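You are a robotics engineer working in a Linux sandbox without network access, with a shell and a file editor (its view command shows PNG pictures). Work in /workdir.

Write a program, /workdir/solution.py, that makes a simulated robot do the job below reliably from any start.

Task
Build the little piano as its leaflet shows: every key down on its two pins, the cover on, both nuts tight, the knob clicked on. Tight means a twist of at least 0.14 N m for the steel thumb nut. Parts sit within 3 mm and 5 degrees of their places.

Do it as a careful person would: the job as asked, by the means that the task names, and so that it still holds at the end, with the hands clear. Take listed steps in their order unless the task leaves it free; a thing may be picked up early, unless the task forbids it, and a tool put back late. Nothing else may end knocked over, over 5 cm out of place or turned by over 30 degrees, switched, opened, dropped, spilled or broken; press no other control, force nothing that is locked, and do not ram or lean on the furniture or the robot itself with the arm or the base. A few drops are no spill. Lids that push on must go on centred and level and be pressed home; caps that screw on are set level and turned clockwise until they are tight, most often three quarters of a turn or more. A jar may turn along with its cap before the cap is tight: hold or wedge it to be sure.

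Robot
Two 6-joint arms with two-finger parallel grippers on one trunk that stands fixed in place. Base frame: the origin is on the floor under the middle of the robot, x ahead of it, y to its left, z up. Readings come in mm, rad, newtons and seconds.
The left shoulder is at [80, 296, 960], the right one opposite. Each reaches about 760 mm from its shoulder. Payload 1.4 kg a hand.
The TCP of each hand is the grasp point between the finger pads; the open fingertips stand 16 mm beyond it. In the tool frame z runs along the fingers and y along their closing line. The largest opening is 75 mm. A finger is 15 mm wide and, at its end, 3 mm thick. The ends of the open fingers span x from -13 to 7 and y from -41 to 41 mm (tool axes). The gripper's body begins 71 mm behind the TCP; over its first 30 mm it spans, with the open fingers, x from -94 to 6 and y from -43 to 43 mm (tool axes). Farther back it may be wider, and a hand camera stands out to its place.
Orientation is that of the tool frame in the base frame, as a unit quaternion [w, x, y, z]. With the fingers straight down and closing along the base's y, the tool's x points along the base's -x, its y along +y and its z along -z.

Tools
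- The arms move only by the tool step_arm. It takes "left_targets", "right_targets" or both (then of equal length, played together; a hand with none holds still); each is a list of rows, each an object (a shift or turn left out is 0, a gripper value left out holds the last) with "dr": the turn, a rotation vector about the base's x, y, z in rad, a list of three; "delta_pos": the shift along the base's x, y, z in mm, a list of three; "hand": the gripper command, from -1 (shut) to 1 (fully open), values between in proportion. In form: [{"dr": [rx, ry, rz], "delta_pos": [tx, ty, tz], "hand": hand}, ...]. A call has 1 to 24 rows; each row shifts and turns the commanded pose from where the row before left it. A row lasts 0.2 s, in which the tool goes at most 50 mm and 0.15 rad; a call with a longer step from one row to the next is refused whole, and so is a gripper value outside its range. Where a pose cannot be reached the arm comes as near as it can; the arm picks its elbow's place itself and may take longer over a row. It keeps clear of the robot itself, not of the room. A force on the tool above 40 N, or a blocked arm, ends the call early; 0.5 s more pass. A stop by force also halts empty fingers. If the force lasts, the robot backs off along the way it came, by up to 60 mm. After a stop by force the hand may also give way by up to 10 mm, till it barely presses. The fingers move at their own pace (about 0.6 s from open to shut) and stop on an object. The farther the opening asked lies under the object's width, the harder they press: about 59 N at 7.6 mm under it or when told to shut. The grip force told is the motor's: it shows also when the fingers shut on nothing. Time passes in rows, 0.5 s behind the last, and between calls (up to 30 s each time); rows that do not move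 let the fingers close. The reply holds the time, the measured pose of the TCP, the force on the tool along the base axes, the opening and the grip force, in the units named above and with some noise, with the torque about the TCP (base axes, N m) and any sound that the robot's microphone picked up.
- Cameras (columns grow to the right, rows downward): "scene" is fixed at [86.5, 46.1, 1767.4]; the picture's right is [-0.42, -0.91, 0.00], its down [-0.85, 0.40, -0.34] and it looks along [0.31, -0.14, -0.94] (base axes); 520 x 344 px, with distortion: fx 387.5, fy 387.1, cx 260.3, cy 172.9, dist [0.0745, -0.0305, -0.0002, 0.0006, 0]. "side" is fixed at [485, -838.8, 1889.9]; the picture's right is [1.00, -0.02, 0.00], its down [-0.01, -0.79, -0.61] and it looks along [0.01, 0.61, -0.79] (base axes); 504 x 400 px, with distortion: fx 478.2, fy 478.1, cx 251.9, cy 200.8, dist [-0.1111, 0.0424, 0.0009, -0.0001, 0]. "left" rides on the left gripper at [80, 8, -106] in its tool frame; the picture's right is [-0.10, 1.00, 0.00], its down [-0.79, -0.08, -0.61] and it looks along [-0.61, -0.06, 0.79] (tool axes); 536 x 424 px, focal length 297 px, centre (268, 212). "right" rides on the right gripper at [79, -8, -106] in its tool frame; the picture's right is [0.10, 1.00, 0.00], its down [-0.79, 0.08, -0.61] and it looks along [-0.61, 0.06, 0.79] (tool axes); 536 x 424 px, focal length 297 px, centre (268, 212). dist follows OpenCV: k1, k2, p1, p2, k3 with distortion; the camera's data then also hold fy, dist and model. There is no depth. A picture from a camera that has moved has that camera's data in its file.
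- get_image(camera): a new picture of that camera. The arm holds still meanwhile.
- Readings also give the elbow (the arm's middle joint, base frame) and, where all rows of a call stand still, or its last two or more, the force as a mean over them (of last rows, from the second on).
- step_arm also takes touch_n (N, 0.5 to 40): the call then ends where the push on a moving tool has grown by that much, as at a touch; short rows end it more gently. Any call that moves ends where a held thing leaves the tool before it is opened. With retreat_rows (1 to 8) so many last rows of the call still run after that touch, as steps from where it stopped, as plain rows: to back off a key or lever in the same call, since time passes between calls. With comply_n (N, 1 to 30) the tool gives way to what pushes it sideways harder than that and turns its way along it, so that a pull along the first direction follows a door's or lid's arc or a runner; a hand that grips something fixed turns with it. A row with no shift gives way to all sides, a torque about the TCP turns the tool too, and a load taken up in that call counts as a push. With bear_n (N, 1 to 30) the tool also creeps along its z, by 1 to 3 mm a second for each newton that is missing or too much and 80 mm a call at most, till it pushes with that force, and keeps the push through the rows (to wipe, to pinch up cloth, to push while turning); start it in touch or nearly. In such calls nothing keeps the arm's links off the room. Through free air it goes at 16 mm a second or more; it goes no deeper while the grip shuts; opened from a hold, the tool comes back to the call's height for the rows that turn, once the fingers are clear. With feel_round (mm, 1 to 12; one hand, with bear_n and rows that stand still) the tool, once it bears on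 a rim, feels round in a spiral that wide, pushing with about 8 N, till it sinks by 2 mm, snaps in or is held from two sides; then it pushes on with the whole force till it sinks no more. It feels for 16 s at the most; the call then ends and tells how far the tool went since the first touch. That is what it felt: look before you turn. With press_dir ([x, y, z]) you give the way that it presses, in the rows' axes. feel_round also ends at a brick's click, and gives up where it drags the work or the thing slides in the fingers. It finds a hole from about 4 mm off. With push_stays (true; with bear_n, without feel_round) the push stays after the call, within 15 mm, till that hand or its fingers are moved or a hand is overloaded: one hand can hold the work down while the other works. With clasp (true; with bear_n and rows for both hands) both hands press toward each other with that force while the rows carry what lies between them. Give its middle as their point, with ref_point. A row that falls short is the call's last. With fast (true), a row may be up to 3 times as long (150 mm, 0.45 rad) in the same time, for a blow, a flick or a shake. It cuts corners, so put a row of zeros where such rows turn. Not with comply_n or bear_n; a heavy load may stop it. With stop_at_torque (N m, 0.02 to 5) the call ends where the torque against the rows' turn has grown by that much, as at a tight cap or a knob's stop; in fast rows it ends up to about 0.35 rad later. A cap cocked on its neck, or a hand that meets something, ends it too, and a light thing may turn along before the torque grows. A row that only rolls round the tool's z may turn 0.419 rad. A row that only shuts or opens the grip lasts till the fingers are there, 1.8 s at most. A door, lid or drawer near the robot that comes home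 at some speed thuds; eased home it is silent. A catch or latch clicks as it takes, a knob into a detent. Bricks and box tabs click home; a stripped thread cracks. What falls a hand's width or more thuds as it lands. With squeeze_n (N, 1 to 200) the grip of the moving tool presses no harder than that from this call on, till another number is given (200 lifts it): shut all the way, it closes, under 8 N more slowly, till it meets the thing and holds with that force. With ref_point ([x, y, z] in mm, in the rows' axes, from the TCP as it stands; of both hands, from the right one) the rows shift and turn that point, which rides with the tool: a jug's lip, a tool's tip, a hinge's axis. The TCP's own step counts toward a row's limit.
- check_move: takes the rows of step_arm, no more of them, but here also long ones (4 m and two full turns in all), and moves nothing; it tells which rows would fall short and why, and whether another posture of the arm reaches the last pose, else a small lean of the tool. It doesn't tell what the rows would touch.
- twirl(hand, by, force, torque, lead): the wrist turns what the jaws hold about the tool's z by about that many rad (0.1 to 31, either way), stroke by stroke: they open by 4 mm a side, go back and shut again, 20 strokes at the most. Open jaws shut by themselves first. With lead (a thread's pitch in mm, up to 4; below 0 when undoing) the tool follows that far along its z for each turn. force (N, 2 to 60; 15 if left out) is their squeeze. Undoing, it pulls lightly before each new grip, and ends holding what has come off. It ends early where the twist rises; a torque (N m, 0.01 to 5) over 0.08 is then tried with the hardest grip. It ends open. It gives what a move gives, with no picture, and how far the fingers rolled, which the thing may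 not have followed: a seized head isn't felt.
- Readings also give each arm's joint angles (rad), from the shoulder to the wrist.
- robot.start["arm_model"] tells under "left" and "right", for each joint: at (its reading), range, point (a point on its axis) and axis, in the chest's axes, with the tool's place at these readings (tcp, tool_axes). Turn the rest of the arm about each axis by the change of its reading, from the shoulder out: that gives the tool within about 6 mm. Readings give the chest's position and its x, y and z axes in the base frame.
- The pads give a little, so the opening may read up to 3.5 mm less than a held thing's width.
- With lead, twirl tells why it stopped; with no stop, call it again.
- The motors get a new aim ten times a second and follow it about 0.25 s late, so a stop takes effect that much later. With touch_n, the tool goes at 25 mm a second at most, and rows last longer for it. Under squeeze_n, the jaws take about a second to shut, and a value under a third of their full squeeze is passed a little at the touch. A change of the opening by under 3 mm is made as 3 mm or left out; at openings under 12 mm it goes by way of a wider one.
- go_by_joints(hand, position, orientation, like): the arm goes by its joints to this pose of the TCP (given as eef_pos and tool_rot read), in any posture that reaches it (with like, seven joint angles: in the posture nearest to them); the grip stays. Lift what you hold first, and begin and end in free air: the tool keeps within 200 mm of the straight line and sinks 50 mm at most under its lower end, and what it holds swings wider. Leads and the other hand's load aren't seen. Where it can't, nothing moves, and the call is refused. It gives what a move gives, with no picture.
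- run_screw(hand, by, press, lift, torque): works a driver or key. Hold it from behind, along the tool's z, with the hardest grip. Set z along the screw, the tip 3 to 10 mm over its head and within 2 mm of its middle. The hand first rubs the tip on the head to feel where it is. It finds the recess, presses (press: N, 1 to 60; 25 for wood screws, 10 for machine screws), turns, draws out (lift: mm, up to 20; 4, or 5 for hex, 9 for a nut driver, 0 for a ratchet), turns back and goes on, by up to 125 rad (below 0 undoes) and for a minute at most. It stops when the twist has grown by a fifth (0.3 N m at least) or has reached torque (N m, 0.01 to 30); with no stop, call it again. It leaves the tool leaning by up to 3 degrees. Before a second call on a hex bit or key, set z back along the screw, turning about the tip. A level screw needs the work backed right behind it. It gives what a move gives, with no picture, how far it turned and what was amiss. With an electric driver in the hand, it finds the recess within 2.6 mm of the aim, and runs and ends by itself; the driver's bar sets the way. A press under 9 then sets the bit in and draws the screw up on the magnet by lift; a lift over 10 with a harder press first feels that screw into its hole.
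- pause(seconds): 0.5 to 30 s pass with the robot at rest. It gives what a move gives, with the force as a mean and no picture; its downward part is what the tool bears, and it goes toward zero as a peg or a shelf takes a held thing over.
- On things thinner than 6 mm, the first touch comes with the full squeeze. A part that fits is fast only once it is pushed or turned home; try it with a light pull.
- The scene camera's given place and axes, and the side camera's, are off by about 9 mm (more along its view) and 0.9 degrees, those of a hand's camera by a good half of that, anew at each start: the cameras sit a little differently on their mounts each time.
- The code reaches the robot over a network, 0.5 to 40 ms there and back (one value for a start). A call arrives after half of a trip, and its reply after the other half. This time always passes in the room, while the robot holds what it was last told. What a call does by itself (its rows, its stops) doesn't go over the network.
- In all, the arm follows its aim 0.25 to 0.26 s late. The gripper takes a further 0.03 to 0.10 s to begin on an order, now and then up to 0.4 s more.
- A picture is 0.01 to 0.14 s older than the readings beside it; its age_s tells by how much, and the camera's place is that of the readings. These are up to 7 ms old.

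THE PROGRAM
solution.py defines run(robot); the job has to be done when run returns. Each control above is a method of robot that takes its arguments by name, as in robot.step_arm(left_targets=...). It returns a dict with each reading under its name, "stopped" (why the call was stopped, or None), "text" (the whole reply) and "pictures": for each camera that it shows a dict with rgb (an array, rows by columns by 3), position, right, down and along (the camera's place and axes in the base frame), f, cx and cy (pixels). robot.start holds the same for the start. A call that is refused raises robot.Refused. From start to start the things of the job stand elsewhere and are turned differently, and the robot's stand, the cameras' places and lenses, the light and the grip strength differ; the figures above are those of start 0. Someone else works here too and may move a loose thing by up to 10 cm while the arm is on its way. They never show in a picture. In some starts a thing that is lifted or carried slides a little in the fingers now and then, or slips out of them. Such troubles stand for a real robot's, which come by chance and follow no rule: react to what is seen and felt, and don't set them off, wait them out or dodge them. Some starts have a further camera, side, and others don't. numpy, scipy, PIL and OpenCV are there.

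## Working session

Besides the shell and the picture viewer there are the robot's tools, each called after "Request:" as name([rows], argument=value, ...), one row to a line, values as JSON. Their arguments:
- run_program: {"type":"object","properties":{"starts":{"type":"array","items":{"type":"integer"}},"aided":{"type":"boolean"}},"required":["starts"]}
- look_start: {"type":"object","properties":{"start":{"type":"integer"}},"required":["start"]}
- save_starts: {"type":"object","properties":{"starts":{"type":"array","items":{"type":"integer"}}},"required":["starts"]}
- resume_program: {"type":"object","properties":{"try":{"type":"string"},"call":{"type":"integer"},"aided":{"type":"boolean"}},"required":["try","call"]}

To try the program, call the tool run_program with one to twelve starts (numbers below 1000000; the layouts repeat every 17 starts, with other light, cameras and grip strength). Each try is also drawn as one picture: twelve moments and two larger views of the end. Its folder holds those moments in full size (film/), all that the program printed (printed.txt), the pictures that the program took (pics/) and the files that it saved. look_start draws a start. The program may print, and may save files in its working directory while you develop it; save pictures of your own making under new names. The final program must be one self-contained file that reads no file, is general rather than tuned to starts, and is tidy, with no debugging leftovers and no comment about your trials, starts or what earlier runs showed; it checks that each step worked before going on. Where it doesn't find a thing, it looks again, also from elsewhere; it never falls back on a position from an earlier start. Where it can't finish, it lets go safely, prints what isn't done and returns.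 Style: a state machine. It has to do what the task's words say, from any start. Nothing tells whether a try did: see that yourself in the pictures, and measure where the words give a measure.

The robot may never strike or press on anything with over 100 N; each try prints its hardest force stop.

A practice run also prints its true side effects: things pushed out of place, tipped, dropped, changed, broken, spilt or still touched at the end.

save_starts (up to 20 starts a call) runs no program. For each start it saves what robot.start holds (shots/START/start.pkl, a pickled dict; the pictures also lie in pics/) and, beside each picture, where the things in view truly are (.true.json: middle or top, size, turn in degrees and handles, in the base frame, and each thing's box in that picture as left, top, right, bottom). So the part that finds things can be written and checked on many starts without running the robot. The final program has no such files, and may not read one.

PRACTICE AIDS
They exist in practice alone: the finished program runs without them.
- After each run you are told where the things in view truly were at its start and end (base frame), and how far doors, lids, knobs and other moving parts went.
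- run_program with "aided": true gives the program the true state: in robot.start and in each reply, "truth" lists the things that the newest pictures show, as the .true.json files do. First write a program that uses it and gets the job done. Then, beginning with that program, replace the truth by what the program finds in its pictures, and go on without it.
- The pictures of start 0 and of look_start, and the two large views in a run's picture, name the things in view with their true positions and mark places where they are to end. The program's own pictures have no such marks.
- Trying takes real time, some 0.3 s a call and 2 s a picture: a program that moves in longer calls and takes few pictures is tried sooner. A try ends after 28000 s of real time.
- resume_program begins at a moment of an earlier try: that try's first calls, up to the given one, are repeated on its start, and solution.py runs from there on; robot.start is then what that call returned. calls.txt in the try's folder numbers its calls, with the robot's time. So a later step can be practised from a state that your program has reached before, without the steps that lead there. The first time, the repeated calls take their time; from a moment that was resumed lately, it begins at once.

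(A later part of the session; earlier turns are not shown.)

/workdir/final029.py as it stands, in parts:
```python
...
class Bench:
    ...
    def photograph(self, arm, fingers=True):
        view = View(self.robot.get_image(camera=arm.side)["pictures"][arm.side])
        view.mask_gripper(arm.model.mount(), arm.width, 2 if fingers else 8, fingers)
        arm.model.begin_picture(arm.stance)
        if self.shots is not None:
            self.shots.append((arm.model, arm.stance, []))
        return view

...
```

Request:
run_program(starts=[116,117,118,119,120,121,122,123,124,125,126,127])

```text
start 116: the program ran to its end; ended at 2677 s after 1629 calls; force stops 0; side effects: none; picture: runs/029_start116/film.png
truly, at the start (base frame, mm): red piano case middle [537.0, 55.0, 766.0], turned -48.0 degrees; white piano key middle [641.0, -266.0, 746.0], turned -132.0 degrees; white piano key middle [293.0, 198.0, 746.0], turned -131.0 degrees; white piano key middle [401.0, -159.0, 746.0], turned -137.0 degrees; white piano key middle [299.0, 78.0, 746.0], turned -44.0 degrees; white piano key middle [433.0, -62.0, 746.0], turned -46.0 degrees; white piano key middle [492.0, -119.0, 746.0], turned -48.0 degrees; white piano key middle [349.0, 31.0, 746.0], turned -26.0 degrees; white piano key middle [400.0, -26.0, 746.0], turned -38.0 degrees; black piano key middle [245.0, 78.0, 750.0], turned -53.0 degrees; black piano key middle [602.0, 172.0, 750.0], turned -146.0 degrees; black piano key middle [382.0, 315.0, 750.0], turned 134.0 degrees; black piano key middle [449.0, 275.0, 750.0], turned 140.0 degrees; black piano key middle [227.0, 174.0, 750.0], turned -157.0 degrees; grey key cover middle [773.0, -126.0, 747.0], turned -64.0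 degrees; steel thumb nut middle [502.0, -244.0, 747.0], turned -153.0 degrees
truly, at the end (base frame, mm): red piano case middle [401.0, -5.0, 766.0], turned -90.0 degrees; white piano key middle [401.0, -3.0, 760.0], turned -89.0 degrees; white piano key middle [401.0, 39.0, 760.0], turned -88.0 degrees; white piano key middle [401.0, 18.0, 760.0], turned -88.0 degrees; white piano key middle [401.0, 60.0, 760.0], turned -89.0 degrees; white piano key middle [401.0, -45.0, 760.0], turned -88.0 degrees; white piano key middle [401.0, -24.0, 760.0], turned -88.0 degrees; white piano key middle [400.0, -66.0, 760.0], turned -89.0 degrees; white piano key middle [400.0, -87.0, 760.0], turned -89.0 degrees; black piano key middle [419.0, -13.0, 764.0], turned -89.0 degrees; black piano key middle [419.0, 50.0, 764.0], turned -88.0 degrees; black piano key middle [419.0, 29.0, 764.0], turned -89.0 degrees; black piano key middle [419.0, -55.0, 764.0], turned -89.0 degrees; black piano key middle [419.0, -34.0, 764.0], turned -88.0 degrees; grey key cover middle [444.0, -13.0, 774.0], turned -90.0 degrees; steel thumb nut middle [444.0, 84.0, 788.0], turned -57.0 degrees

start 117: the program ran to its end; ended at 2169 s after 1394 calls; force stops 0; side effects: none; picture: runs/029_start117/film.png
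truly, at the start (base frame, mm): red piano case middle [514.0, 104.0, 766.0], turned -56.0 degrees; white piano key middle [397.0, -109.0, 746.0], turned -39.0 degrees; white piano key middle [302.0, 20.0, 746.0], turned -42.0 degrees; white piano key middle [532.0, -123.0, 746.0], turned -27.0 degrees; white piano key middle [203.0, 65.0, 746.0], turned -39.0 degrees; white piano key middle [346.0, -86.0, 746.0], turned -35.0 degrees; white piano key middle [442.0, -131.0, 746.0], turned -41.0 degrees; white piano key middle [231.0, 23.0, 746.0], turned -51.0 degrees; white piano key middle [332.0, -20.0, 746.0], turned -42.0 degrees; black piano key middle [262.0, 310.0, 750.0], turned 28.0 degrees; black piano key middle [401.0, 341.0, 750.0], turned 47.0 degrees; black piano key middle [297.0, 148.0, 750.0], turned -112.0 degrees; black piano key middle [374.0, 79.0, 750.0], turned 50.0 degrees; black piano key middle [197.0, 174.0, 750.0], turned -53.0 degrees; grey key cover middle [685.0, -95.0, 747.0], turned 131.0 degrees; steel thumb nut middle [561.0, -261.0, 747.0], turned -151.0 degrees
truly, at the end (base frame, mm): red piano case middle [384.0, 44.0, 766.0], turned -98.0 degrees; white piano key middle [392.0, 110.0, 760.0], turned -97.0 degrees; white piano key middle [389.0, 88.0, 760.0], turned -96.0 degrees; white piano key middle [387.0, 67.0, 760.0], turned -95.0 degrees; white piano key middle [384.0, 47.0, 760.0], turned -96.0 degrees; white piano key middle [381.0, 26.0, 760.0], turned -95.0 degrees; white piano key middle [378.0, 5.0, 760.0], turned -96.0 degrees; white piano key middle [375.0, -16.0, 760.0], turned -96.0 degrees; white piano key middle [373.0, -36.0, 760.0], turned -97.0 degrees; black piano key middle [406.0, 76.0, 764.0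], turned -96.0 degrees; black piano key middle [395.0, -7.0, 764.0], turned -96.0 degrees; black piano key middle [409.0, 97.0, 764.0], turned -98.0 degrees; black piano key middle [401.0, 35.0, 764.0], turned -96.0 degrees; black piano key middle [398.0, 14.0, 764.0], turned -96.0 degrees; grey key cover middle [425.0, 32.0, 774.0], turned -98.0 degrees; steel thumb nut middle [412.0, -63.0, 788.0], turned -177.0 degrees

start 118: the program ran to its end; ended at 2083 s after 1352 calls; force stops 0; side effects: none; picture: runs/029_start118/film.png
truly, at the start (base frame, mm): red piano case middle [480.0, -371.0, 766.0], turned -88.0 degrees; white piano key middle [373.0, -670.0, 746.0], turned 91.0 degrees; white piano key middle [279.0, -303.0, 746.0], turned -82.0 degrees; white piano key middle [215.0, -651.0, 746.0], turned 100.0 degrees; white piano key middle [274.0, -190.0, 746.0], turned -98.0 degrees; white piano key middle [250.0, -421.0, 746.0], turned -90.0 degrees; white piano key middle [250.0, -525.0, 746.0], turned -90.0 degrees; white piano key middle [289.0, -246.0, 746.0], turned 77.0 degrees; white piano key middle [319.0, -367.0, 746.0], turned -92.0 degrees; black piano key middle [519.0, -168.0, 750.0], turned -105.0 degrees; black piano key middle [442.0, -189.0, 750.0], turned 8.0 degrees; black piano key middle [551.0, -96.0, 750.0], turned 64.0 degrees; black piano key middle [257.0, -35.0, 750.0], turned -122.0 degrees; black piano key middle [272.0, -132.0, 750.0], turned -94.0 degrees; grey key cover middle [415.0, -600.0, 747.0], turned 0.0 degrees; steel thumb nut middle [235.0, -591.0, 747.0], turned 52.0 degrees
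truly, at the end (base frame, mm): red piano case middle [449.0, -335.0, 766.0], turned -88.0 degrees; white piano key middle [448.0, -332.0, 760.0], turned -86.0 degrees; white piano key middle [449.0, -354.0, 760.0], turned -86.0 degrees; white piano key middle [447.0, -312.0, 760.0], turned -86.0 degrees; white piano key middle [445.0, -269.0, 760.0], turned -87.0 degrees; white piano key middle [450.0, -375.0, 760.0], turned -86.0 degrees; white piano key middle [446.0, -290.0, 760.0], turned -87.0 degrees; white piano key middle [451.0, -395.0, 760.0], turned -86.0 degrees; white piano key middle [451.0, -416.0, 760.0], turned -87.0 degrees; black piano key middle [465.0, -279.0, 764.0], turned -88.0 degrees; black piano key middle [466.0, -300.0, 764.0], turned -86.0 degrees; black piano key middle [469.0, -384.0, 764.0], turned -86.0 degrees; black piano key middle [468.0, -363.0, 764.0], turned -86.0 degrees; black piano key middle [467.0, -342.0, 764.0], turned -86.0 degrees; grey key cover middle [491.0, -341.0, 774.0], turned -88.0 degrees; steel thumb nut middle [487.0, -244.0, 788.0], turned 142.0 degrees

start 119: the program ran to its end; ended at 2325 s after 1495 calls; force stops 0; side effects: none; picture: runs/029_start119/film.png
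truly, at the start (base frame, mm): red piano case middle [548.0, 106.0, 766.0], turned -46.0 degrees; white piano key middle [655.0, -247.0, 746.0], turned -32.0 degrees; white piano key middle [362.0, 8.0, 746.0], turned -46.0 degrees; white piano key middle [450.0, -24.0, 746.0], turned -43.0 degrees; white piano key middle [273.0, 53.0, 746.0], turned -48.0 degrees; white piano key middle [632.0, -36.0, 746.0], turned 126.0 degrees; white piano key middle [766.0, -120.0, 746.0], turned -74.0 degrees; white piano key middle [322.0, 30.0, 746.0], turned -52.0 degrees; white piano key middle [388.0, -32.0, 746.0], turned -45.0 degrees; black piano key middle [469.0, 240.0, 750.0], turned -44.0 degrees; black piano key middle [239.0, 271.0, 750.0], turned -55.0 degrees; black piano key middle [197.0, 113.0, 750.0], turned 42.0 degrees; black piano key middle [333.0, 318.0, 750.0], turned 157.0 degrees; black piano key middle [498.0, -52.0, 750.0], turned -75.0 degrees; grey key cover middle [621.0, -140.0, 747.0], turned 48.0 degrees; steel thumb nut middle [521.0, -104.0, 747.0], turned -130.0 degrees
truly, at the end (base frame, mm): red piano case middle [396.0, 44.0, 766.0], turned -91.0 degrees; white piano key middle [396.0, 47.0, 760.0], turned -90.0 degrees; white piano key middle [396.0, 89.0, 760.0], turned -89.0 degrees; white piano key middle [395.0, -16.0, 760.0], turned -90.0 degrees; white piano key middle [396.0, 110.0, 760.0], turned -90.0 degrees; white piano key middle [395.0, 26.0, 760.0], turned -89.0 degrees; white piano key middle [395.0, 4.0, 760.0], turned -89.0 degrees; white piano key middle [396.0, 68.0, 760.0], turned -89.0 degrees; white piano key middle [394.0, -37.0, 760.0], turned -90.0 degrees; black piano key middle [415.0, 99.0, 764.0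], turned -89.0 degrees; black piano key middle [413.0, -6.0, 764.0], turned -89.0 degrees; black piano key middle [414.0, 15.0, 764.0], turned -89.0 degrees; black piano key middle [414.0, 36.0, 764.0], turned -89.0 degrees; black piano key middle [415.0, 79.0, 764.0], turned -90.0 degrees; grey key cover middle [438.0, 36.0, 774.0], turned -91.0 degrees; steel thumb nut middle [437.0, -59.0, 788.0], turned -19.0 degrees

start 120: the program ran to its end; ended at 2175 s after 1343 calls; force stops 0; side effects: none; picture: runs/029_start120/film.png
truly, at the start (base frame, mm): red piano case middle [508.0, -52.0, 766.0], turned -89.0 degrees; white piano key middle [400.0, -234.0, 746.0], turned 98.0 degrees; white piano key middle [362.0, 50.0, 746.0], turned -91.0 degrees; white piano key middle [331.0, -349.0, 746.0], turned -136.0 degrees; white piano key middle [350.0, 143.0, 746.0], turned -93.0 degrees; white piano key middle [361.0, -101.0, 746.0], turned -89.0 degrees; white piano key middle [278.0, -217.0, 746.0], turned -165.0 degrees; white piano key middle [362.0, 100.0, 746.0], turned -88.0 degrees; white piano key middle [358.0, -9.0, 746.0], turned -82.0 degrees; black piano key middle [552.0, 212.0, 750.0], turned -170.0 degrees; black piano key middle [618.0, 152.0, 750.0], turned 175.0 degrees; black piano key middle [464.0, 224.0, 750.0], turned 12.0 degrees; black piano key middle [496.0, 313.0, 750.0], turned 93.0 degrees; black piano key middle [349.0, 213.0, 750.0], turned -25.0 degrees; grey key cover middle [575.0, -309.0, 747.0], turned -54.0 degrees; steel thumb nut middle [273.0, 79.0, 747.0], turned -94.0 degrees
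truly, at the end (base frame, mm): red piano case middle [391.0, -70.0, 766.0], turned -73.0 degrees; white piano key middle [389.0, -68.0, 760.0], turned -71.0 degrees; white piano key middle [377.0, -28.0, 760.0], turned -72.0 degrees; white piano key middle [408.0, -128.0, 760.0], turned -72.0 degrees; white piano key middle [371.0, -7.0, 760.0], turned -72.0 degrees; white piano key middle [396.0, -88.0, 760.0], turned -71.0 degrees; white piano key middle [402.0, -108.0, 760.0], turned -71.0 degrees; white piano key middle [383.0, -48.0, 760.0], turned -72.0 degrees; white piano key middle [414.0, -148.0, 760.0], turned -72.0 degrees; black piano key middle [392.0, -12.0, 764.0], turned -72.0 degrees; black piano key middle [416.0, -92.0, 764.0], turned -72.0 degrees; black piano key middle [410.0, -72.0, 764.0], turned -71.0 degrees; black piano key middle [423.0, -112.0, 764.0], turned -71.0 degrees; black piano key middle [398.0, -32.0, 764.0], turned -72.0 degrees; grey key cover middle [434.0, -65.0, 774.0], turned -73.0 degrees; steel thumb nut middle [405.0, 27.0, 788.0], turned -24.0 degrees

start 121: the program ran to its end; ended at 2394 s after 1574 calls; force stops 0; side effects: none; picture: runs/029_start121/film.png
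truly, at the start (base frame, mm): red piano case middle [463.0, -182.0, 766.0], turned -83.0 degrees; white piano key middle [241.0, -312.0, 746.0], turned -90.0 degrees; white piano key middle [281.0, -156.0, 746.0], turned -87.0 degrees; white piano key middle [266.0, -545.0, 746.0], turned 7.0 degrees; white piano key middle [284.0, -48.0, 746.0], turned -103.0 degrees; white piano key middle [231.0, -264.0, 746.0], turned -80.0 degrees; white piano key middle [351.0, -406.0, 746.0], turned 168.0 degrees; white piano key middle [264.0, -105.0, 746.0], turned -83.0 degrees; white piano key middle [259.0, -203.0, 746.0], turned -87.0 degrees; black piano key middle [171.0, -150.0, 750.0], turned 3.0 degrees; black piano key middle [616.0, -10.0, 750.0], turned 121.0 degrees; black piano key middle [403.0, 15.0, 750.0], turned -168.0 degrees; black piano key middle [375.0, 122.0, 750.0], turned -66.0 degrees; black piano key middle [292.0, 4.0, 750.0], turned -93.0 degrees; grey key cover middle [501.0, -443.0, 747.0], turned -81.0 degrees; steel thumb nut middle [197.0, -513.0, 747.0], turned 158.0 degrees
truly, at the end (base frame, mm): red piano case middle [406.0, -200.0, 766.0], turned -83.0 degrees; white piano key middle [396.0, -134.0, 760.0], turned -83.0 degrees; white piano key middle [408.0, -218.0, 760.0], turned -83.0 degrees; white piano key middle [413.0, -259.0, 760.0], turned -83.0 degrees; white piano key middle [405.0, -197.0, 760.0], turned -82.0 degrees; white piano key middle [410.0, -238.0, 760.0], turned -83.0 degrees; white piano key middle [399.0, -154.0, 760.0], turned -83.0 degrees; white piano key middle [402.0, -175.0, 760.0], turned -84.0 degrees; white piano key middle [415.0, -280.0, 760.0], turned -82.0 degrees; black piano key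 middle [427.0, -226.0, 764.0], turned -82.0 degrees; black piano key middle [430.0, -247.0, 764.0], turned -82.0 degrees; black piano key middle [425.0, -205.0, 764.0], turned -83.0 degrees; black piano key middle [416.0, -142.0, 764.0], turned -83.0 degrees; black piano key middle [419.0, -163.0, 764.0], turned -83.0 degrees; grey key cover middle [449.0, -201.0, 774.0], turned -83.0 degrees; steel thumb nut middle [436.0, -106.0, 788.0], turned -132.0 degrees

start 122: the program ran to its end; ended at 2275 s after 1466 calls; force stops 0; side effects: none; picture: runs/029_start122/film.png
truly, at the start (base frame, mm): red piano case middle [564.0, 114.0, 766.0], turned -44.0 degrees; white piano key middle [473.0, -27.0, 746.0], turned -43.0 degrees; white piano key middle [412.0, 59.0, 746.0], turned -47.0 degrees; white piano key middle [631.0, -148.0, 746.0], turned -119.0 degrees; white piano key middle [329.0, 128.0, 746.0], turned -65.0 degrees; white piano key middle [434.0, 6.0, 746.0], turned -51.0 degrees; white piano key middle [507.0, -97.0, 746.0], turned -47.0 degrees; white piano key middle [376.0, 85.0, 746.0], turned -42.0 degrees; white piano key middle [349.0, -40.0, 746.0], turned 42.0 degrees; black piano key middle [346.0, 388.0, 750.0], turned -34.0 degrees; black piano key middle [385.0, 244.0, 750.0], turned 153.0 degrees; black piano key middle [482.0, 291.0, 750.0], turned -165.0 degrees; black piano key middle [480.0, 396.0, 750.0], turned -47.0 degrees; black piano key middle [427.0, 197.0, 750.0], turned -74.0 degrees; grey key cover middle [726.0, -30.0, 747.0], turned 52.0 degrees; steel thumb nut middle [601.0, -206.0, 747.0], turned 161.0 degrees
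truly, at the end (base frame, mm): red piano case middle [386.0, 211.0, 766.0], turned -89.0 degrees; white piano key middle [386.0, 215.0, 760.0], turned -91.0 degrees; white piano key middle [385.0, 257.0, 760.0], turned -90.0 degrees; white piano key middle [387.0, 152.0, 760.0], turned -90.0 degrees; white piano key middle [384.0, 278.0, 760.0], turned -90.0 degrees; white piano key middle [386.0, 173.0, 760.0], turned -90.0 degrees; white piano key middle [386.0, 195.0, 760.0], turned -91.0 degrees; white piano key middle [385.0, 236.0, 760.0], turned -91.0 degrees; white piano key middle [387.0, 131.0, 760.0], turned -91.0 degrees; black piano key middle [403.0, 267.0, 764.0], turned -90.0 degrees; black piano key middle [405.0, 162.0, 764.0], turned -90.0 degrees; black piano key middle [404.0, 205.0, 764.0], turned -91.0 degrees; black piano key middle [404.0, 183.0, 764.0], turned -89.0 degrees; black piano key middle [403.0, 246.0, 764.0], turned -90.0 degrees; grey key cover middle [429.0, 204.0, 774.0], turned -89.0 degrees; steel thumb nut middle [427.0, 300.0, 788.0], turned -88.0 degrees

start 123: the program ran to its end; ended at 2265 s after 1465 calls; force stops 0; side effects: none; picture: runs/029_start123/film.png
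truly, at the start (base frame, mm): red piano case middle [519.0, 86.0, 766.0], turned -49.0 degrees; white piano key middle [476.0, -126.0, 746.0], turned -40.0 degrees; white piano key middle [374.0, 8.0, 746.0], turned -45.0 degrees; white piano key middle [661.0, -2.0, 746.0], turned -37.0 degrees; white piano key middle [249.0, 80.0, 746.0], turned -37.0 degrees; white piano key middle [446.0, -59.0, 746.0], turned -51.0 degrees; white piano key middle [557.0, -170.0, 746.0], turned 134.0 degrees; white piano key middle [310.0, 48.0, 746.0], turned -61.0 degrees; white piano key middle [391.0, -38.0, 746.0], turned -47.0 degrees; black piano key middle [393.0, 180.0, 750.0], turned -39.0 degrees; black piano key middle [360.0, 229.0, 750.0], turned -28.0 degrees; black piano key middle [507.0, 294.0, 750.0], turned -61.0 degrees; black piano key middle [350.0, 343.0, 750.0], turned 90.0 degrees; black piano key middle [245.0, 223.0, 750.0], turned -101.0 degrees; grey key cover middle [716.0, -219.0, 747.0], turned 176.0 degrees; steel thumb nut middle [724.0, -38.0, 747.0], turned 152.0 degrees
truly, at the end (base frame, mm): red piano case middle [403.0, 26.0, 766.0], turned -92.0 degrees; white piano key middle [403.0, 29.0, 760.0], turned -91.0 degrees; white piano key middle [404.0, 70.0, 760.0], turned -91.0 degrees; white piano key middle [400.0, -34.0, 760.0], turned -91.0 degrees; white piano key middle [405.0, 92.0, 760.0], turned -92.0 degrees; white piano key middle [402.0, 7.0, 760.0], turned -90.0 degrees; white piano key middle [401.0, -14.0, 760.0], turned -90.0 degrees; white piano key middle [404.0, 49.0, 760.0], turned -91.0 degrees; white piano key middle [400.0, -55.0, 760.0], turned -91.0 degrees; black piano key middle [421.0, 18.0, 764.0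], turned -92.0 degrees; black piano key middle [423.0, 81.0, 764.0], turned -91.0 degrees; black piano key middle [422.0, 60.0, 764.0], turned -92.0 degrees; black piano key middle [420.0, -3.0, 764.0], turned -90.0 degrees; black piano key middle [419.0, -24.0, 764.0], turned -90.0 degrees; grey key cover middle [446.0, 18.0, 774.0], turned -92.0 degrees; steel thumb nut middle [441.0, -79.0, 788.0], turned 32.0 degrees

start 124: the program ran to its end; ended at 2439 s after 1629 calls; force stops 0; side effects: none; picture: runs/029_start124/film.png
truly, at the start (base frame, mm): red piano case middle [534.0, 134.0, 766.0], turned -55.0 degrees; white piano key middle [422.0, -64.0, 746.0], turned -47.0 degrees; white piano key middle [304.0, 94.0, 746.0], turned 136.0 degrees; white piano key middle [508.0, -136.0, 746.0], turned -60.0 degrees; white piano key middle [256.0, 115.0, 746.0], turned -43.0 degrees; white piano key middle [419.0, -6.0, 746.0], turned -41.0 degrees; white piano key middle [630.0, -152.0, 746.0], turned -75.0 degrees; white piano key middle [270.0, -28.0, 746.0], turned 43.0 degrees; white piano key middle [359.0, 32.0, 746.0], turned -59.0 degrees; black piano key middle [376.0, 356.0, 750.0], turned 28.0 degrees; black piano key middle [354.0, 307.0, 750.0], turned 49.0 degrees; black piano key middle [204.0, 210.0, 750.0], turned 120.0 degrees; black piano key middle [396.0, 258.0, 750.0], turned -47.0 degrees; black piano key middle [275.0, 210.0, 750.0], turned -30.0 degrees; grey key cover middle [725.0, 33.0, 747.0], turned 54.0 degrees; steel thumb nut middle [455.0, -98.0, 747.0], turned 32.0 degrees
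truly, at the end (base frame, mm): red piano case middle [398.0, 210.0, 766.0], turned -99.0 degrees; white piano key middle [407.0, 275.0, 760.0], turned -98.0 degrees; white piano key middle [404.0, 254.0, 760.0], turned -96.0 degrees; white piano key middle [401.0, 233.0, 760.0], turned -96.0 degrees; white piano key middle [397.0, 212.0, 760.0], turned -97.0 degrees; white piano key middle [395.0, 191.0, 760.0], turned -97.0 degrees; white piano key middle [391.0, 171.0, 760.0], turned -97.0 degrees; white piano key middle [388.0, 150.0, 760.0], turned -98.0 degrees; white piano key middle [385.0, 130.0, 760.0], turned -98.0 degrees; black piano key middle [414.0, 200.0, 764.0], turned -97.0 degrees; black piano key middle [411.0, 179.0, 764.0], turned -97.0 degrees; black piano key middle [408.0, 158.0, 764.0], turned -97.0 degrees; black piano key middle [424.0, 262.0, 764.0], turned -97.0 degrees; black piano key middle [421.0, 241.0, 764.0], turned -97.0 degrees; grey key cover middle [438.0, 196.0, 774.0], turned -99.0 degrees; steel thumb nut middle [424.0, 102.0, 788.0], turned 22.0 degrees

start 125: the program ran to its end; ended at 2241 s after 1480 calls; force stops 0; side effects: none; picture: runs/029_start125/film.png
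truly, at the start (base frame, mm): red piano case middle [559.0, -14.0, 766.0], turned -47.0 degrees; white piano key middle [656.0, -147.0, 746.0], turned -65.0 degrees; white piano key middle [449.0, -121.0, 746.0], turned -47.0 degrees; white piano key middle [574.0, -272.0, 746.0], turned -46.0 degrees; white piano key middle [329.0, -37.0, 746.0], turned -41.0 degrees; white piano key middle [468.0, -168.0, 746.0], turned -46.0 degrees; white piano key middle [523.0, -252.0, 746.0], turned 134.0 degrees; white piano key middle [371.0, -53.0, 746.0], turned -42.0 degrees; white piano key middle [519.0, -185.0, 746.0], turned 131.0 degrees; black piano key middle [441.0, 87.0, 750.0], turned -42.0 degrees; black piano key middle [453.0, 172.0, 750.0], turned 158.0 degrees; black piano key middle [324.0, 184.0, 750.0], turned 50.0 degrees; black piano key middle [430.0, 229.0, 750.0], turned -42.0 degrees; black piano key middle [305.0, 22.0, 750.0], turned -80.0 degrees; grey key cover middle [770.0, -165.0, 747.0], turned -132.0 degrees; steel thumb nut middle [616.0, -325.0, 747.0], turned 86.0 degrees
truly, at the end (base frame, mm): red piano case middle [383.0, -15.0, 766.0], turned -76.0 degrees; white piano key middle [382.0, -12.0, 760.0], turned -76.0 degrees; white piano key middle [372.0, 29.0, 760.0], turned -76.0 degrees; white piano key middle [397.0, -74.0, 760.0], turned -75.0 degrees; white piano key middle [367.0, 50.0, 760.0], turned -77.0 degrees; white piano key middle [387.0, -32.0, 760.0], turned -76.0 degrees; white piano key middle [392.0, -53.0, 760.0], turned -75.0 degrees; white piano key middle [377.0, 8.0, 760.0], turned -75.0 degrees; white piano key middle [402.0, -94.0, 760.0], turned -76.0 degrees; black piano key middle [387.0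, 44.0, 764.0], turned -75.0 degrees; black piano key middle [402.0, -18.0, 764.0], turned -75.0 degrees; black piano key middle [412.0, -59.0, 764.0], turned -75.0 degrees; black piano key middle [393.0, 23.0, 764.0], turned -75.0 degrees; black piano key middle [407.0, -38.0, 764.0], turned -75.0 degrees; grey key cover middle [426.0, -11.0, 774.0], turned -76.0 degrees; steel thumb nut middle [448.0, -105.0, 788.0], turned 54.0 degrees

start 126: the program ran to its end; ended at 2481 s after 1552 calls; force stops 0; side effects: none; picture: runs/029_start126/film.png
truly, at the start (base frame, mm): red piano case middle [530.0, 151.0, 766.0], turned -45.0 degrees; white piano key middle [674.0, -197.0, 746.0], turned -135.0 degrees; white piano key middle [430.0, 331.0, 746.0], turned 125.0 degrees; white piano key middle [548.0, -110.0, 746.0], turned -54.0 degrees; white piano key middle [330.0, 187.0, 746.0], turned -48.0 degrees; white piano key middle [497.0, -31.0, 746.0], turned 16.0 degrees; white piano key middle [673.0, 87.0, 746.0], turned -48.0 degrees; white piano key middle [340.0, 128.0, 746.0], turned -46.0 degrees; white piano key middle [405.0, 65.0, 746.0], turned 112.0 degrees; black piano key middle [473.0, 297.0, 750.0], turned -57.0 degrees; black piano key middle [394.0, 460.0, 750.0], turned 138.0 degrees; black piano key middle [418.0, 392.0, 750.0], turned -37.0 degrees; black piano key middle [264.0, 275.0, 750.0], turned 156.0 degrees; black piano key middle [264.0, 177.0, 750.0], turned -46.0 degrees; grey key cover middle [746.0, -83.0, 747.0], turned 105.0 degrees; steel thumb nut middle [583.0, -10.0, 747.0], turned 117.0 degrees
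truly, at the end (base frame, mm): red piano case middle [373.0, 193.0, 766.0], turned -74.0 degrees; white piano key middle [372.0, 195.0, 760.0], turned -74.0 degrees; white piano key middle [361.0, 236.0, 760.0], turned -74.0 degrees; white piano key middle [389.0, 135.0, 760.0], turned -73.0 degrees; white piano key middle [354.0, 257.0, 760.0], turned -75.0 degrees; white piano key middle [378.0, 174.0, 760.0], turned -72.0 degrees; white piano key middle [384.0, 155.0, 760.0], turned -73.0 degrees; white piano key middle [366.0, 216.0, 760.0], turned -73.0 degrees; white piano key middle [395.0, 115.0, 760.0], turned -74.0 degrees; black piano key middle [381.0, 231.0, 764.0], turned -75.0 degrees; black piano key middle [398.0, 170.0, 764.0], turned -72.0 degrees; black piano key middle [374.0, 252.0, 764.0], turned -75.0 degrees; black piano key middle [393.0, 190.0, 764.0], turned -73.0 degrees; black piano key middle [404.0, 150.0, 764.0], turned -72.0 degrees; grey key cover middle [417.0, 197.0, 774.0], turned -74.0 degrees; steel thumb nut middle [390.0, 290.0, 788.0], turned -129.0 degrees

start 127: the program ran to its end; ended at 2572 s after 1649 calls; force stops 0; side effects: none; picture: runs/029_start127/film.png
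truly, at the start (base frame, mm): red piano case middle [524.0, -9.0, 766.0], turned 135.0 degrees; white piano key middle [361.0, -181.0, 746.0], turned -135.0 degrees; white piano key middle [308.0, -29.0, 746.0], turned -38.0 degrees; white piano key middle [505.0, -230.0, 746.0], turned 156.0 degrees; white piano key middle [237.0, 35.0, 746.0], turned -46.0 degrees; white piano key middle [597.0, -258.0, 746.0], turned -38.0 degrees; white piano key middle [457.0, -156.0, 746.0], turned -41.0 degrees; white piano key middle [275.0, 7.0, 746.0], turned -49.0 degrees; white piano key middle [383.0, -94.0, 746.0], turned 5.0 degrees; black piano key middle [347.0, 119.0, 750.0], turned -48.0 degrees; black piano key middle [533.0, 152.0, 750.0], turned 82.0 degrees; black piano key middle [299.0, 239.0, 750.0], turned -32.0 degrees; black piano key middle [375.0, 325.0, 750.0], turned -104.0 degrees; black piano key middle [202.0, 193.0, 750.0], turned 24.0 degrees; grey key cover middle [681.0, -270.0, 747.0], turned -135.0 degrees; steel thumb nut middle [673.0, -188.0, 747.0], turned 0.0 degrees
truly, at the end (base frame, mm): red piano case middle [454.0, -26.0, 766.0], turned 121.0 degrees; white piano key middle [458.0, -30.0, 760.0], turned 120.0 degrees; white piano key middle [447.0, -12.0, 760.0], turned 120.0 degrees; white piano key middle [468.0, -47.0, 760.0], turned 120.0 degrees; white piano key middle [490.0, -83.0, 760.0], turned 121.0 degrees; white piano key middle [436.0, 6.0, 760.0], turned 119.0 degrees; white piano key middle [479.0, -65.0, 760.0], turned 121.0 degrees; white piano key middle [425.0, 24.0, 760.0], turned 119.0 degrees; white piano key middle [414.0, 42.0, 760.0], turned 119.0 degrees; black piano key middle [469.0, -84.0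, 764.0], turned 120.0 degrees; black piano key middle [458.0, -66.0, 764.0], turned 120.0 degrees; black piano key middle [425.0, -12.0, 764.0], turned 119.0 degrees; black piano key middle [436.0, -30.0, 764.0], turned 119.0 degrees; black piano key middle [414.0, 6.0, 764.0], turned 119.0 degrees; grey key cover middle [415.0, -43.0, 774.0], turned 121.0 degrees; steel thumb nut middle [464.0, -124.0, 788.0], turned 119.0 degrees
```

```bash
cd /workdir; cmp solution.py final029.py && echo same; ls runs/029_start116; wc -c runs/029_start*/printed.txt | tail -13; tail -14 runs/029_start116/calls.txt | cut -c1-200; ls runs/029_start116/pics | tail -6; cat pf.py
```

```text
same
calls.txt
film
film.png
pics
printed.txt
solution.py
0 runs/029_start116/printed.txt
0 runs/029_start117/printed.txt
0 runs/029_start118/printed.txt
0 runs/029_start119/printed.txt
0 runs/029_start120/printed.txt
0 runs/029_start121/printed.txt
0 runs/029_start122/printed.txt
0 runs/029_start123/printed.txt
0 runs/029_start124/printed.txt
0 runs/029_start125/printed.txt
0 runs/029_start126/printed.txt
0 runs/029_start127/printed.txt
0 total
1616 2656.2 s step_arm
1617 2657.3 s step_arm
1618 2658.5 s step_arm
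1619 2659.6 s step_arm
1620 2660.7 s step_arm
1621 2661.8 s step_arm
1622 2663.0 s step_arm
1623 2664.1 s step_arm
1624 2665.2 s step_arm
1625 2666.3 s step_arm
1626 2667.8 s step_arm
1627 2669.0 s step_arm
1628 2671.3 s step_arm
1629 2676.6 s step_arm
971_right.json
971_right.png
976_left.json
976_left.png
979_left.json
979_left.png
# pf.py cols scale RUN:lo-hi[:n]  pictures of a final-build run (numbered by picture)
import sys,glob,os,json,cv2,numpy as np,re
def mont(ims,c):
    while len(ims)%c: ims.append(np.zeros_like(ims[0]))
    return np.vstack([np.hstack(ims[i:i+c]) for i in range(0,len(ims),c)])
ims=[];sc=float(sys.argv[2]);c=[int(x) for x in os.environ.get('CROP','0,0,536,424').split(',')]
for a in sys.argv[3:]:
    p=a.split(':');lo,hi=map(int,p[1].split('-'))
    F=[(int(os.path.basename(f).split('_')[0]),f) for f in glob.glob(f'runs/{p[0]}/pics/*.png') if 'left' in f or 'right' in f];F=sorted(x for x in F if lo<=x[0]<=hi)
    if len(p)>2: F=[F[j] for j in np.linspace(0,len(F)-1,int(p[2])).astype(int)]
    for i,f in F:
        im=cv2.rotate((255*(cv2.imread(f)/255)**.75).astype(np.uint8),cv2.ROTATE_180)[c[1]:c[3],c[0]:c[2]];im=cv2.resize(im,None,fx=sc,fy=sc,interpolation=cv2.INTER_AREA if sc<1 else cv2.INTER_CUBIC)
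        j=json.load(open(f[:-3]+'json'));cv2.putText(im,f'{i}{f.split("_")[-1][0]} '+' '.join('%.0f'%v for v in j['position']),(3,14),0,.45,(0,255,255),1);ims.append(im)
cv2.imwrite('v/a.png',mont(ims,int(sys.argv[1])))
```

```bash
cd /workdir && cat > fin.py <<'EOF'
import glob,cv2,numpy as np,re,os
tiles=[];last=[]
for s in range(116,128):
    d=f'runs/029_start{s}';im=cv2.imread(sorted(glob.glob(d+'/film/*.png'))[-1]);b,g,r=cv2.split(im.astype(int))
    m=((r>1.9*g)&(r>1.9*b)&(r>90)).astype(np.uint8);n,l,st,c=cv2.connectedComponentsWithStats(cv2.dilate(m,np.ones((21,21),np.uint8)))
    k=1+np.argmax([m[l==i].sum() for i in range(1,n)]);x,y=(st[k,:2]+st[k,2:4]/2).astype(int);h=int(im.shape[1]*.1)
    p=cv2.copyMakeBorder(im,h,h,h,h,0)[y:y+2*h,x:x+2*h];t=cv2.resize(p,(380,380),interpolation=cv2.INTER_CUBIC);cv2.putText(t,str(s),(4,18),0,.6,(0,255,255),2);tiles.append(t)
    C=[l.split() for l in open(d+'/calls.txt') if l[0].isdigit()];pic=np.cumsum([c[-1].startswith('get_image') or 'get_image' in ' '.join(c) for c in C])
    print(s,'pictures',pic[-1],'pauses (call/time/picture):',[(int(c[0]),round(float(c[1])),int(pic[i])) for i,c in enumerate(C) if 'pause' in ' '.join(c)])
print(im.shape)
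cv2.imwrite('v/a.png',np.vstack([np.hstack(tiles[i:i+4]) for i in (0,4,8)]))
EOF
python fin.py | cut -c1-260; ls runs/029_start116/pics/*.png | wc -l
```

```text
116 pictures 241 pauses (call/time/picture): [(1402, 2306, 216), (1543, 2570, 233)]
117 pictures 199 pauses (call/time/picture): [(1311, 2068, 191)]
118 pictures 208 pauses (call/time/picture): [(1120, 1708, 183), (1276, 1992, 200)]
119 pictures 218 pauses (call/time/picture): [(1274, 1961, 193), (1417, 2227, 210)]
120 pictures 197 pauses (call/time/picture): [(1101, 1788, 172), (1251, 2061, 189)]
121 pictures 234 pauses (call/time/picture): [(1134, 1673, 181), (1310, 1985, 206), (1466, 2262, 224)]
122 pictures 223 pauses (call/time/picture): [(1121, 1734, 184), (1388, 2182, 215)]
123 pictures 213 pauses (call/time/picture): [(1100, 1688, 175), (1374, 2155, 205)]
124 pictures 228 pauses (call/time/picture): [(1243, 1910, 192), (1540, 2336, 220)]
125 pictures 213 pauses (call/time/picture): [(1177, 1789, 181), (1353, 2093, 203)]
126 pictures 229 pauses (call/time/picture): [(1471, 2385, 221)]
127 pictures 240 pauses (call/time/picture): [(1314, 2061, 200), (1533, 2426, 227)]
(400, 640, 3)
245
```

View /workdir/v/a.png

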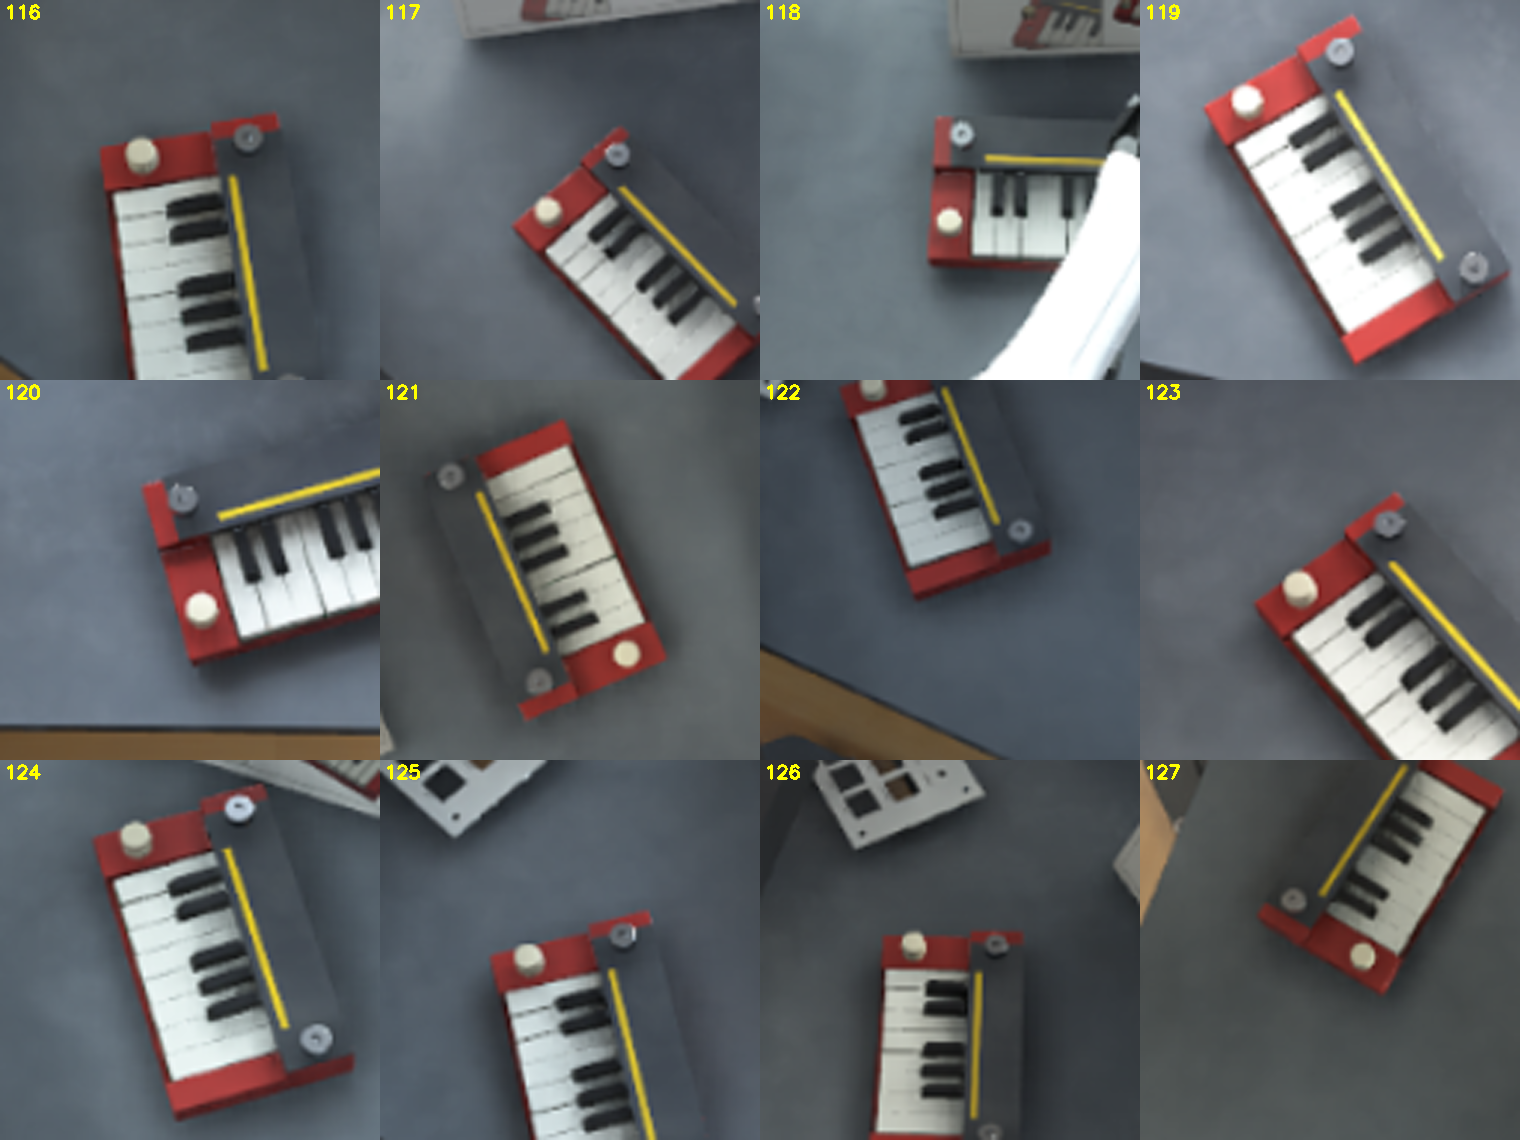

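```bash
cd /workdir && cat > fin2.py <<'EOF'
import glob,cv2,numpy as np,os,json
def pics(s): return sorted(glob.glob(f'runs/029_start{s}/pics/*.png'),key=lambda f:int(os.path.basename(f).split('_')[0]))
def tile(f,t,sc):
    im=cv2.rotate((255*(cv2.imread(f)/255)**.75).astype(np.uint8),cv2.ROTATE_180);im=cv2.resize(im,(int(536*sc),int(424*sc)),interpolation=cv2.INTER_AREA);cv2.putText(im,t,(4,16),0,.55,(0,255,255),2);return im
def calls(s): return [l.split() for l in open(f'runs/029_start{s}/calls.txt') if l[0].isdigit()]
def by_call(s):
    G=[int(c[0]) for c in calls(s) if 'get_image' in ' '.join(c)];return dict(zip(G,pics(s)[-len(G):]))
T=[]
for s,c in ((121,1134),(122,1121),(123,1100),(124,1243),(125,1177),(127,1314)):
    P=by_call(s);a=[k for k in P if k<c][-1];z=[k for k in P if k>c][0];T+=[tile(P[a],f'{s} call {a}',.7),tile(P[z],f'{s} call {z} (pause {c})',.7)]
cv2.imwrite('v/a.png',np.vstack([np.hstack(T[i:i+4]) for i in (0,4,8)]))
T=[]
for s in range(116,128):
    im=cv2.imread(sorted(glob.glob(f'runs/029_start{s}/film/*.png'))[-1]);b,g,r=cv2.split(im.astype(int))
    m=((r>2.2*g)&(r>2.2*b)&(r>70)&(abs(g-b)<14));y,x=(np.array(np.nonzero(m)).T).mean(0).astype(int);h=85
    t=cv2.resize(cv2.copyMakeBorder(im,h,h,h,h,0)[y:y+2*h,x:x+2*h],(380,380),interpolation=cv2.INTER_CUBIC);cv2.putText(t,str(s),(4,18),0,.6,(0,255,255),2);T.append(t)
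P=by_call(118);k=[k for k in P if k>1276][1];T[2]=cv2.resize(tile(P[k],f'118 call {k}',1)[:,56:480],(380,380))
cv2.imwrite('v/b.png',np.vstack([np.hstack(T[i:i+4]) for i in (0,4,8)]))
EOF
python fin2.py
```

```text
(no output)
```

View /workdir/v/a.png

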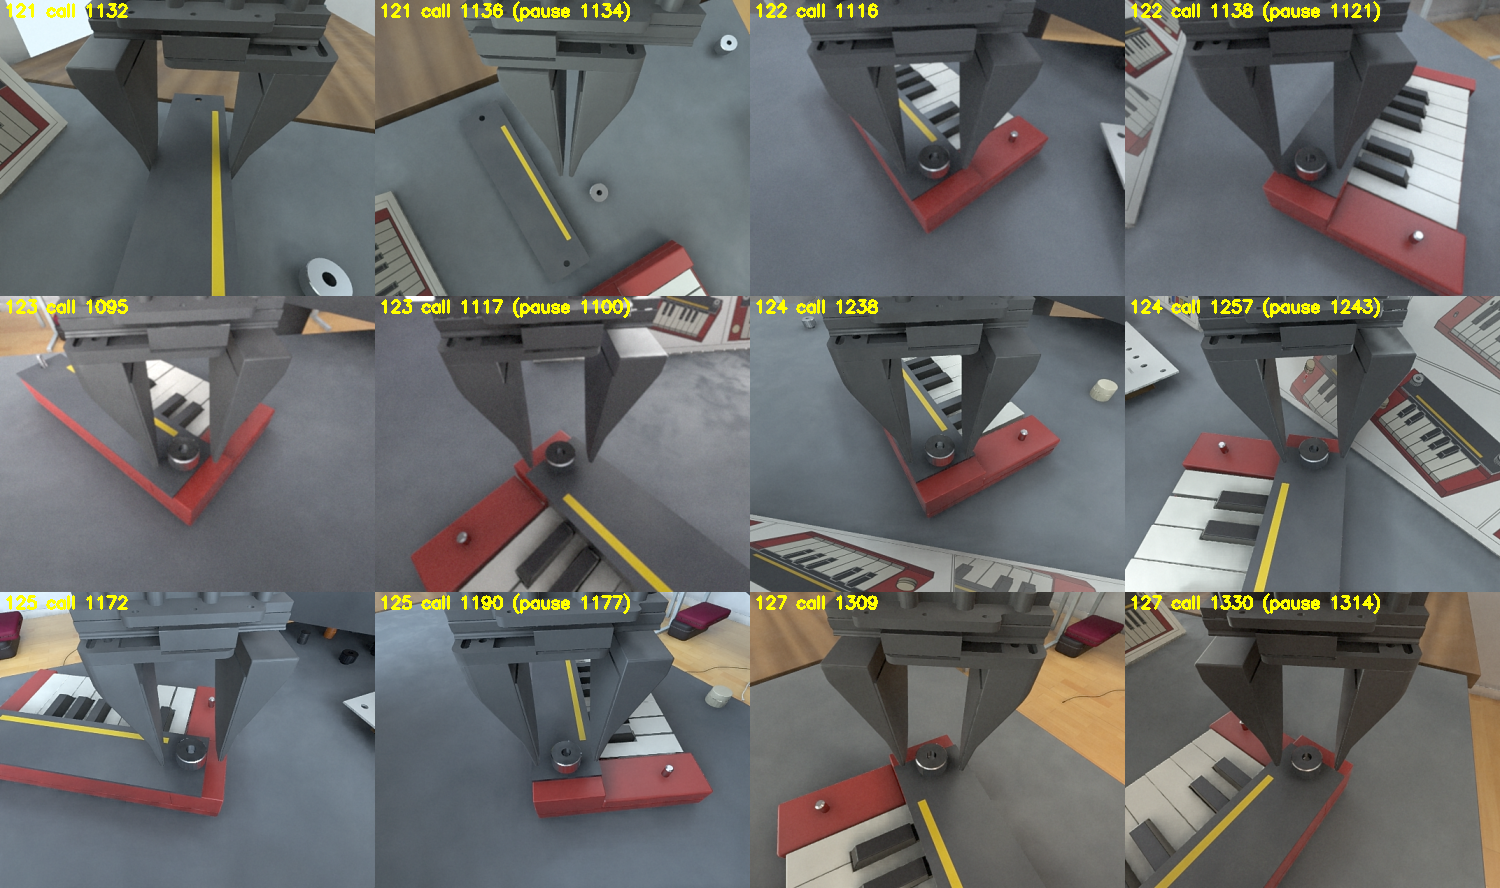

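View /workdir/v/b.png

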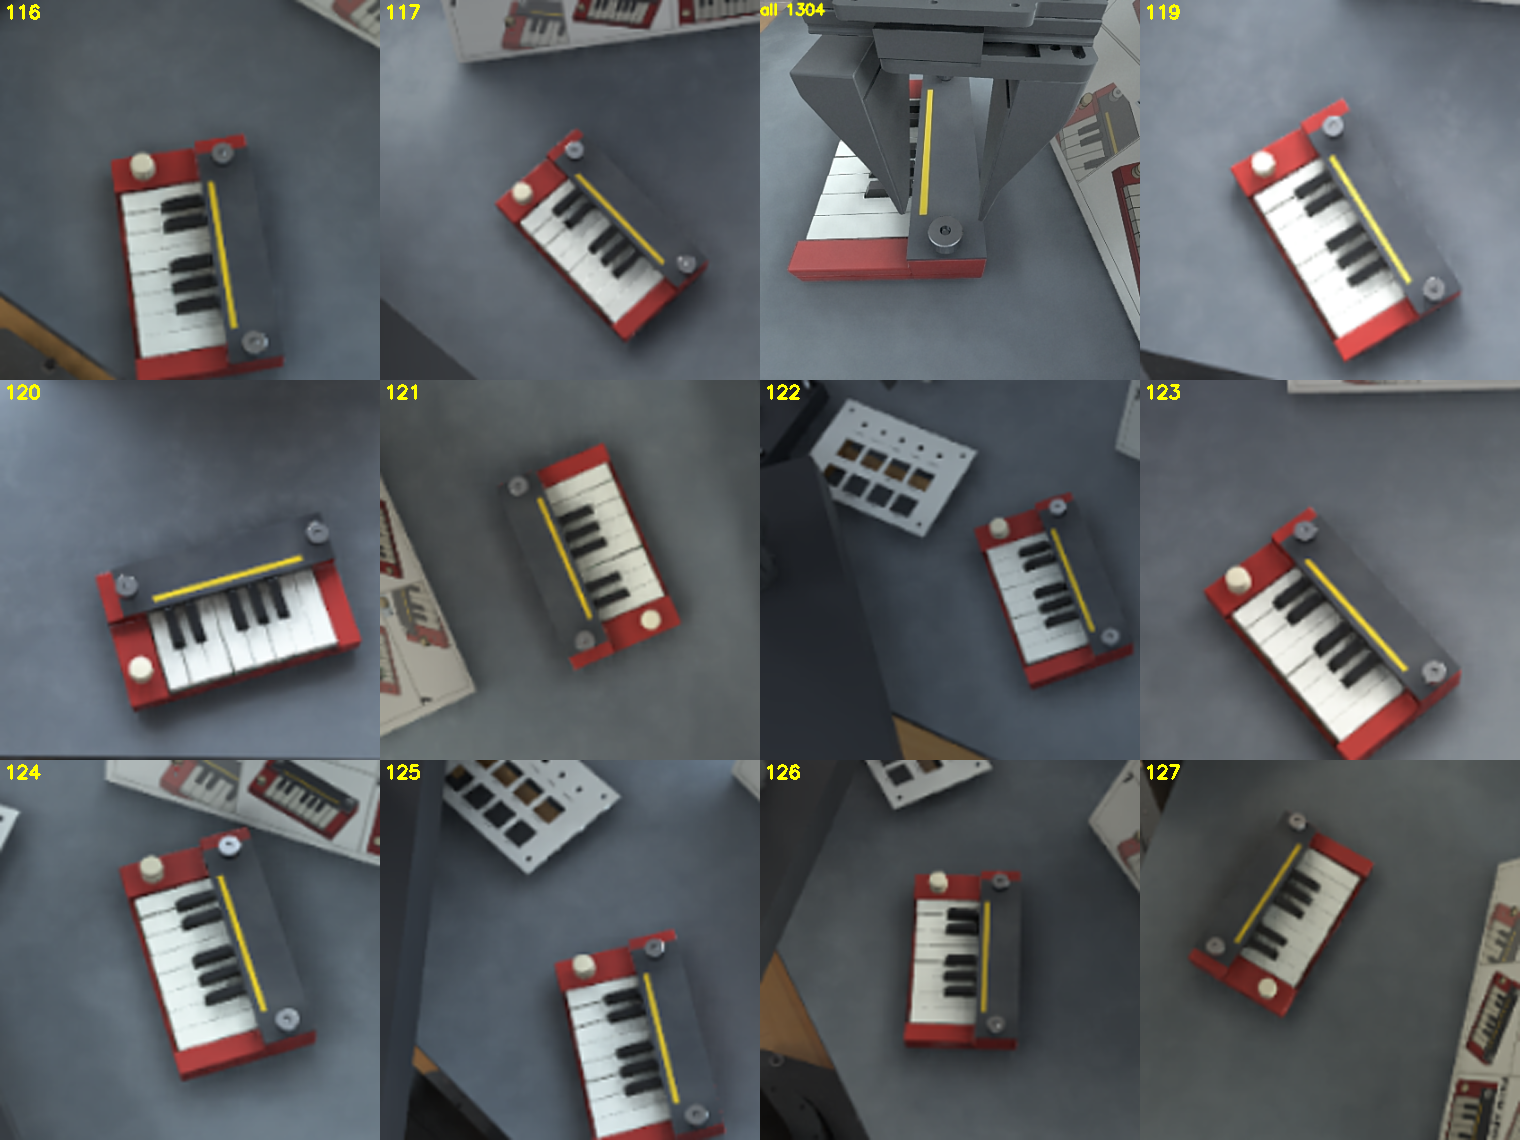

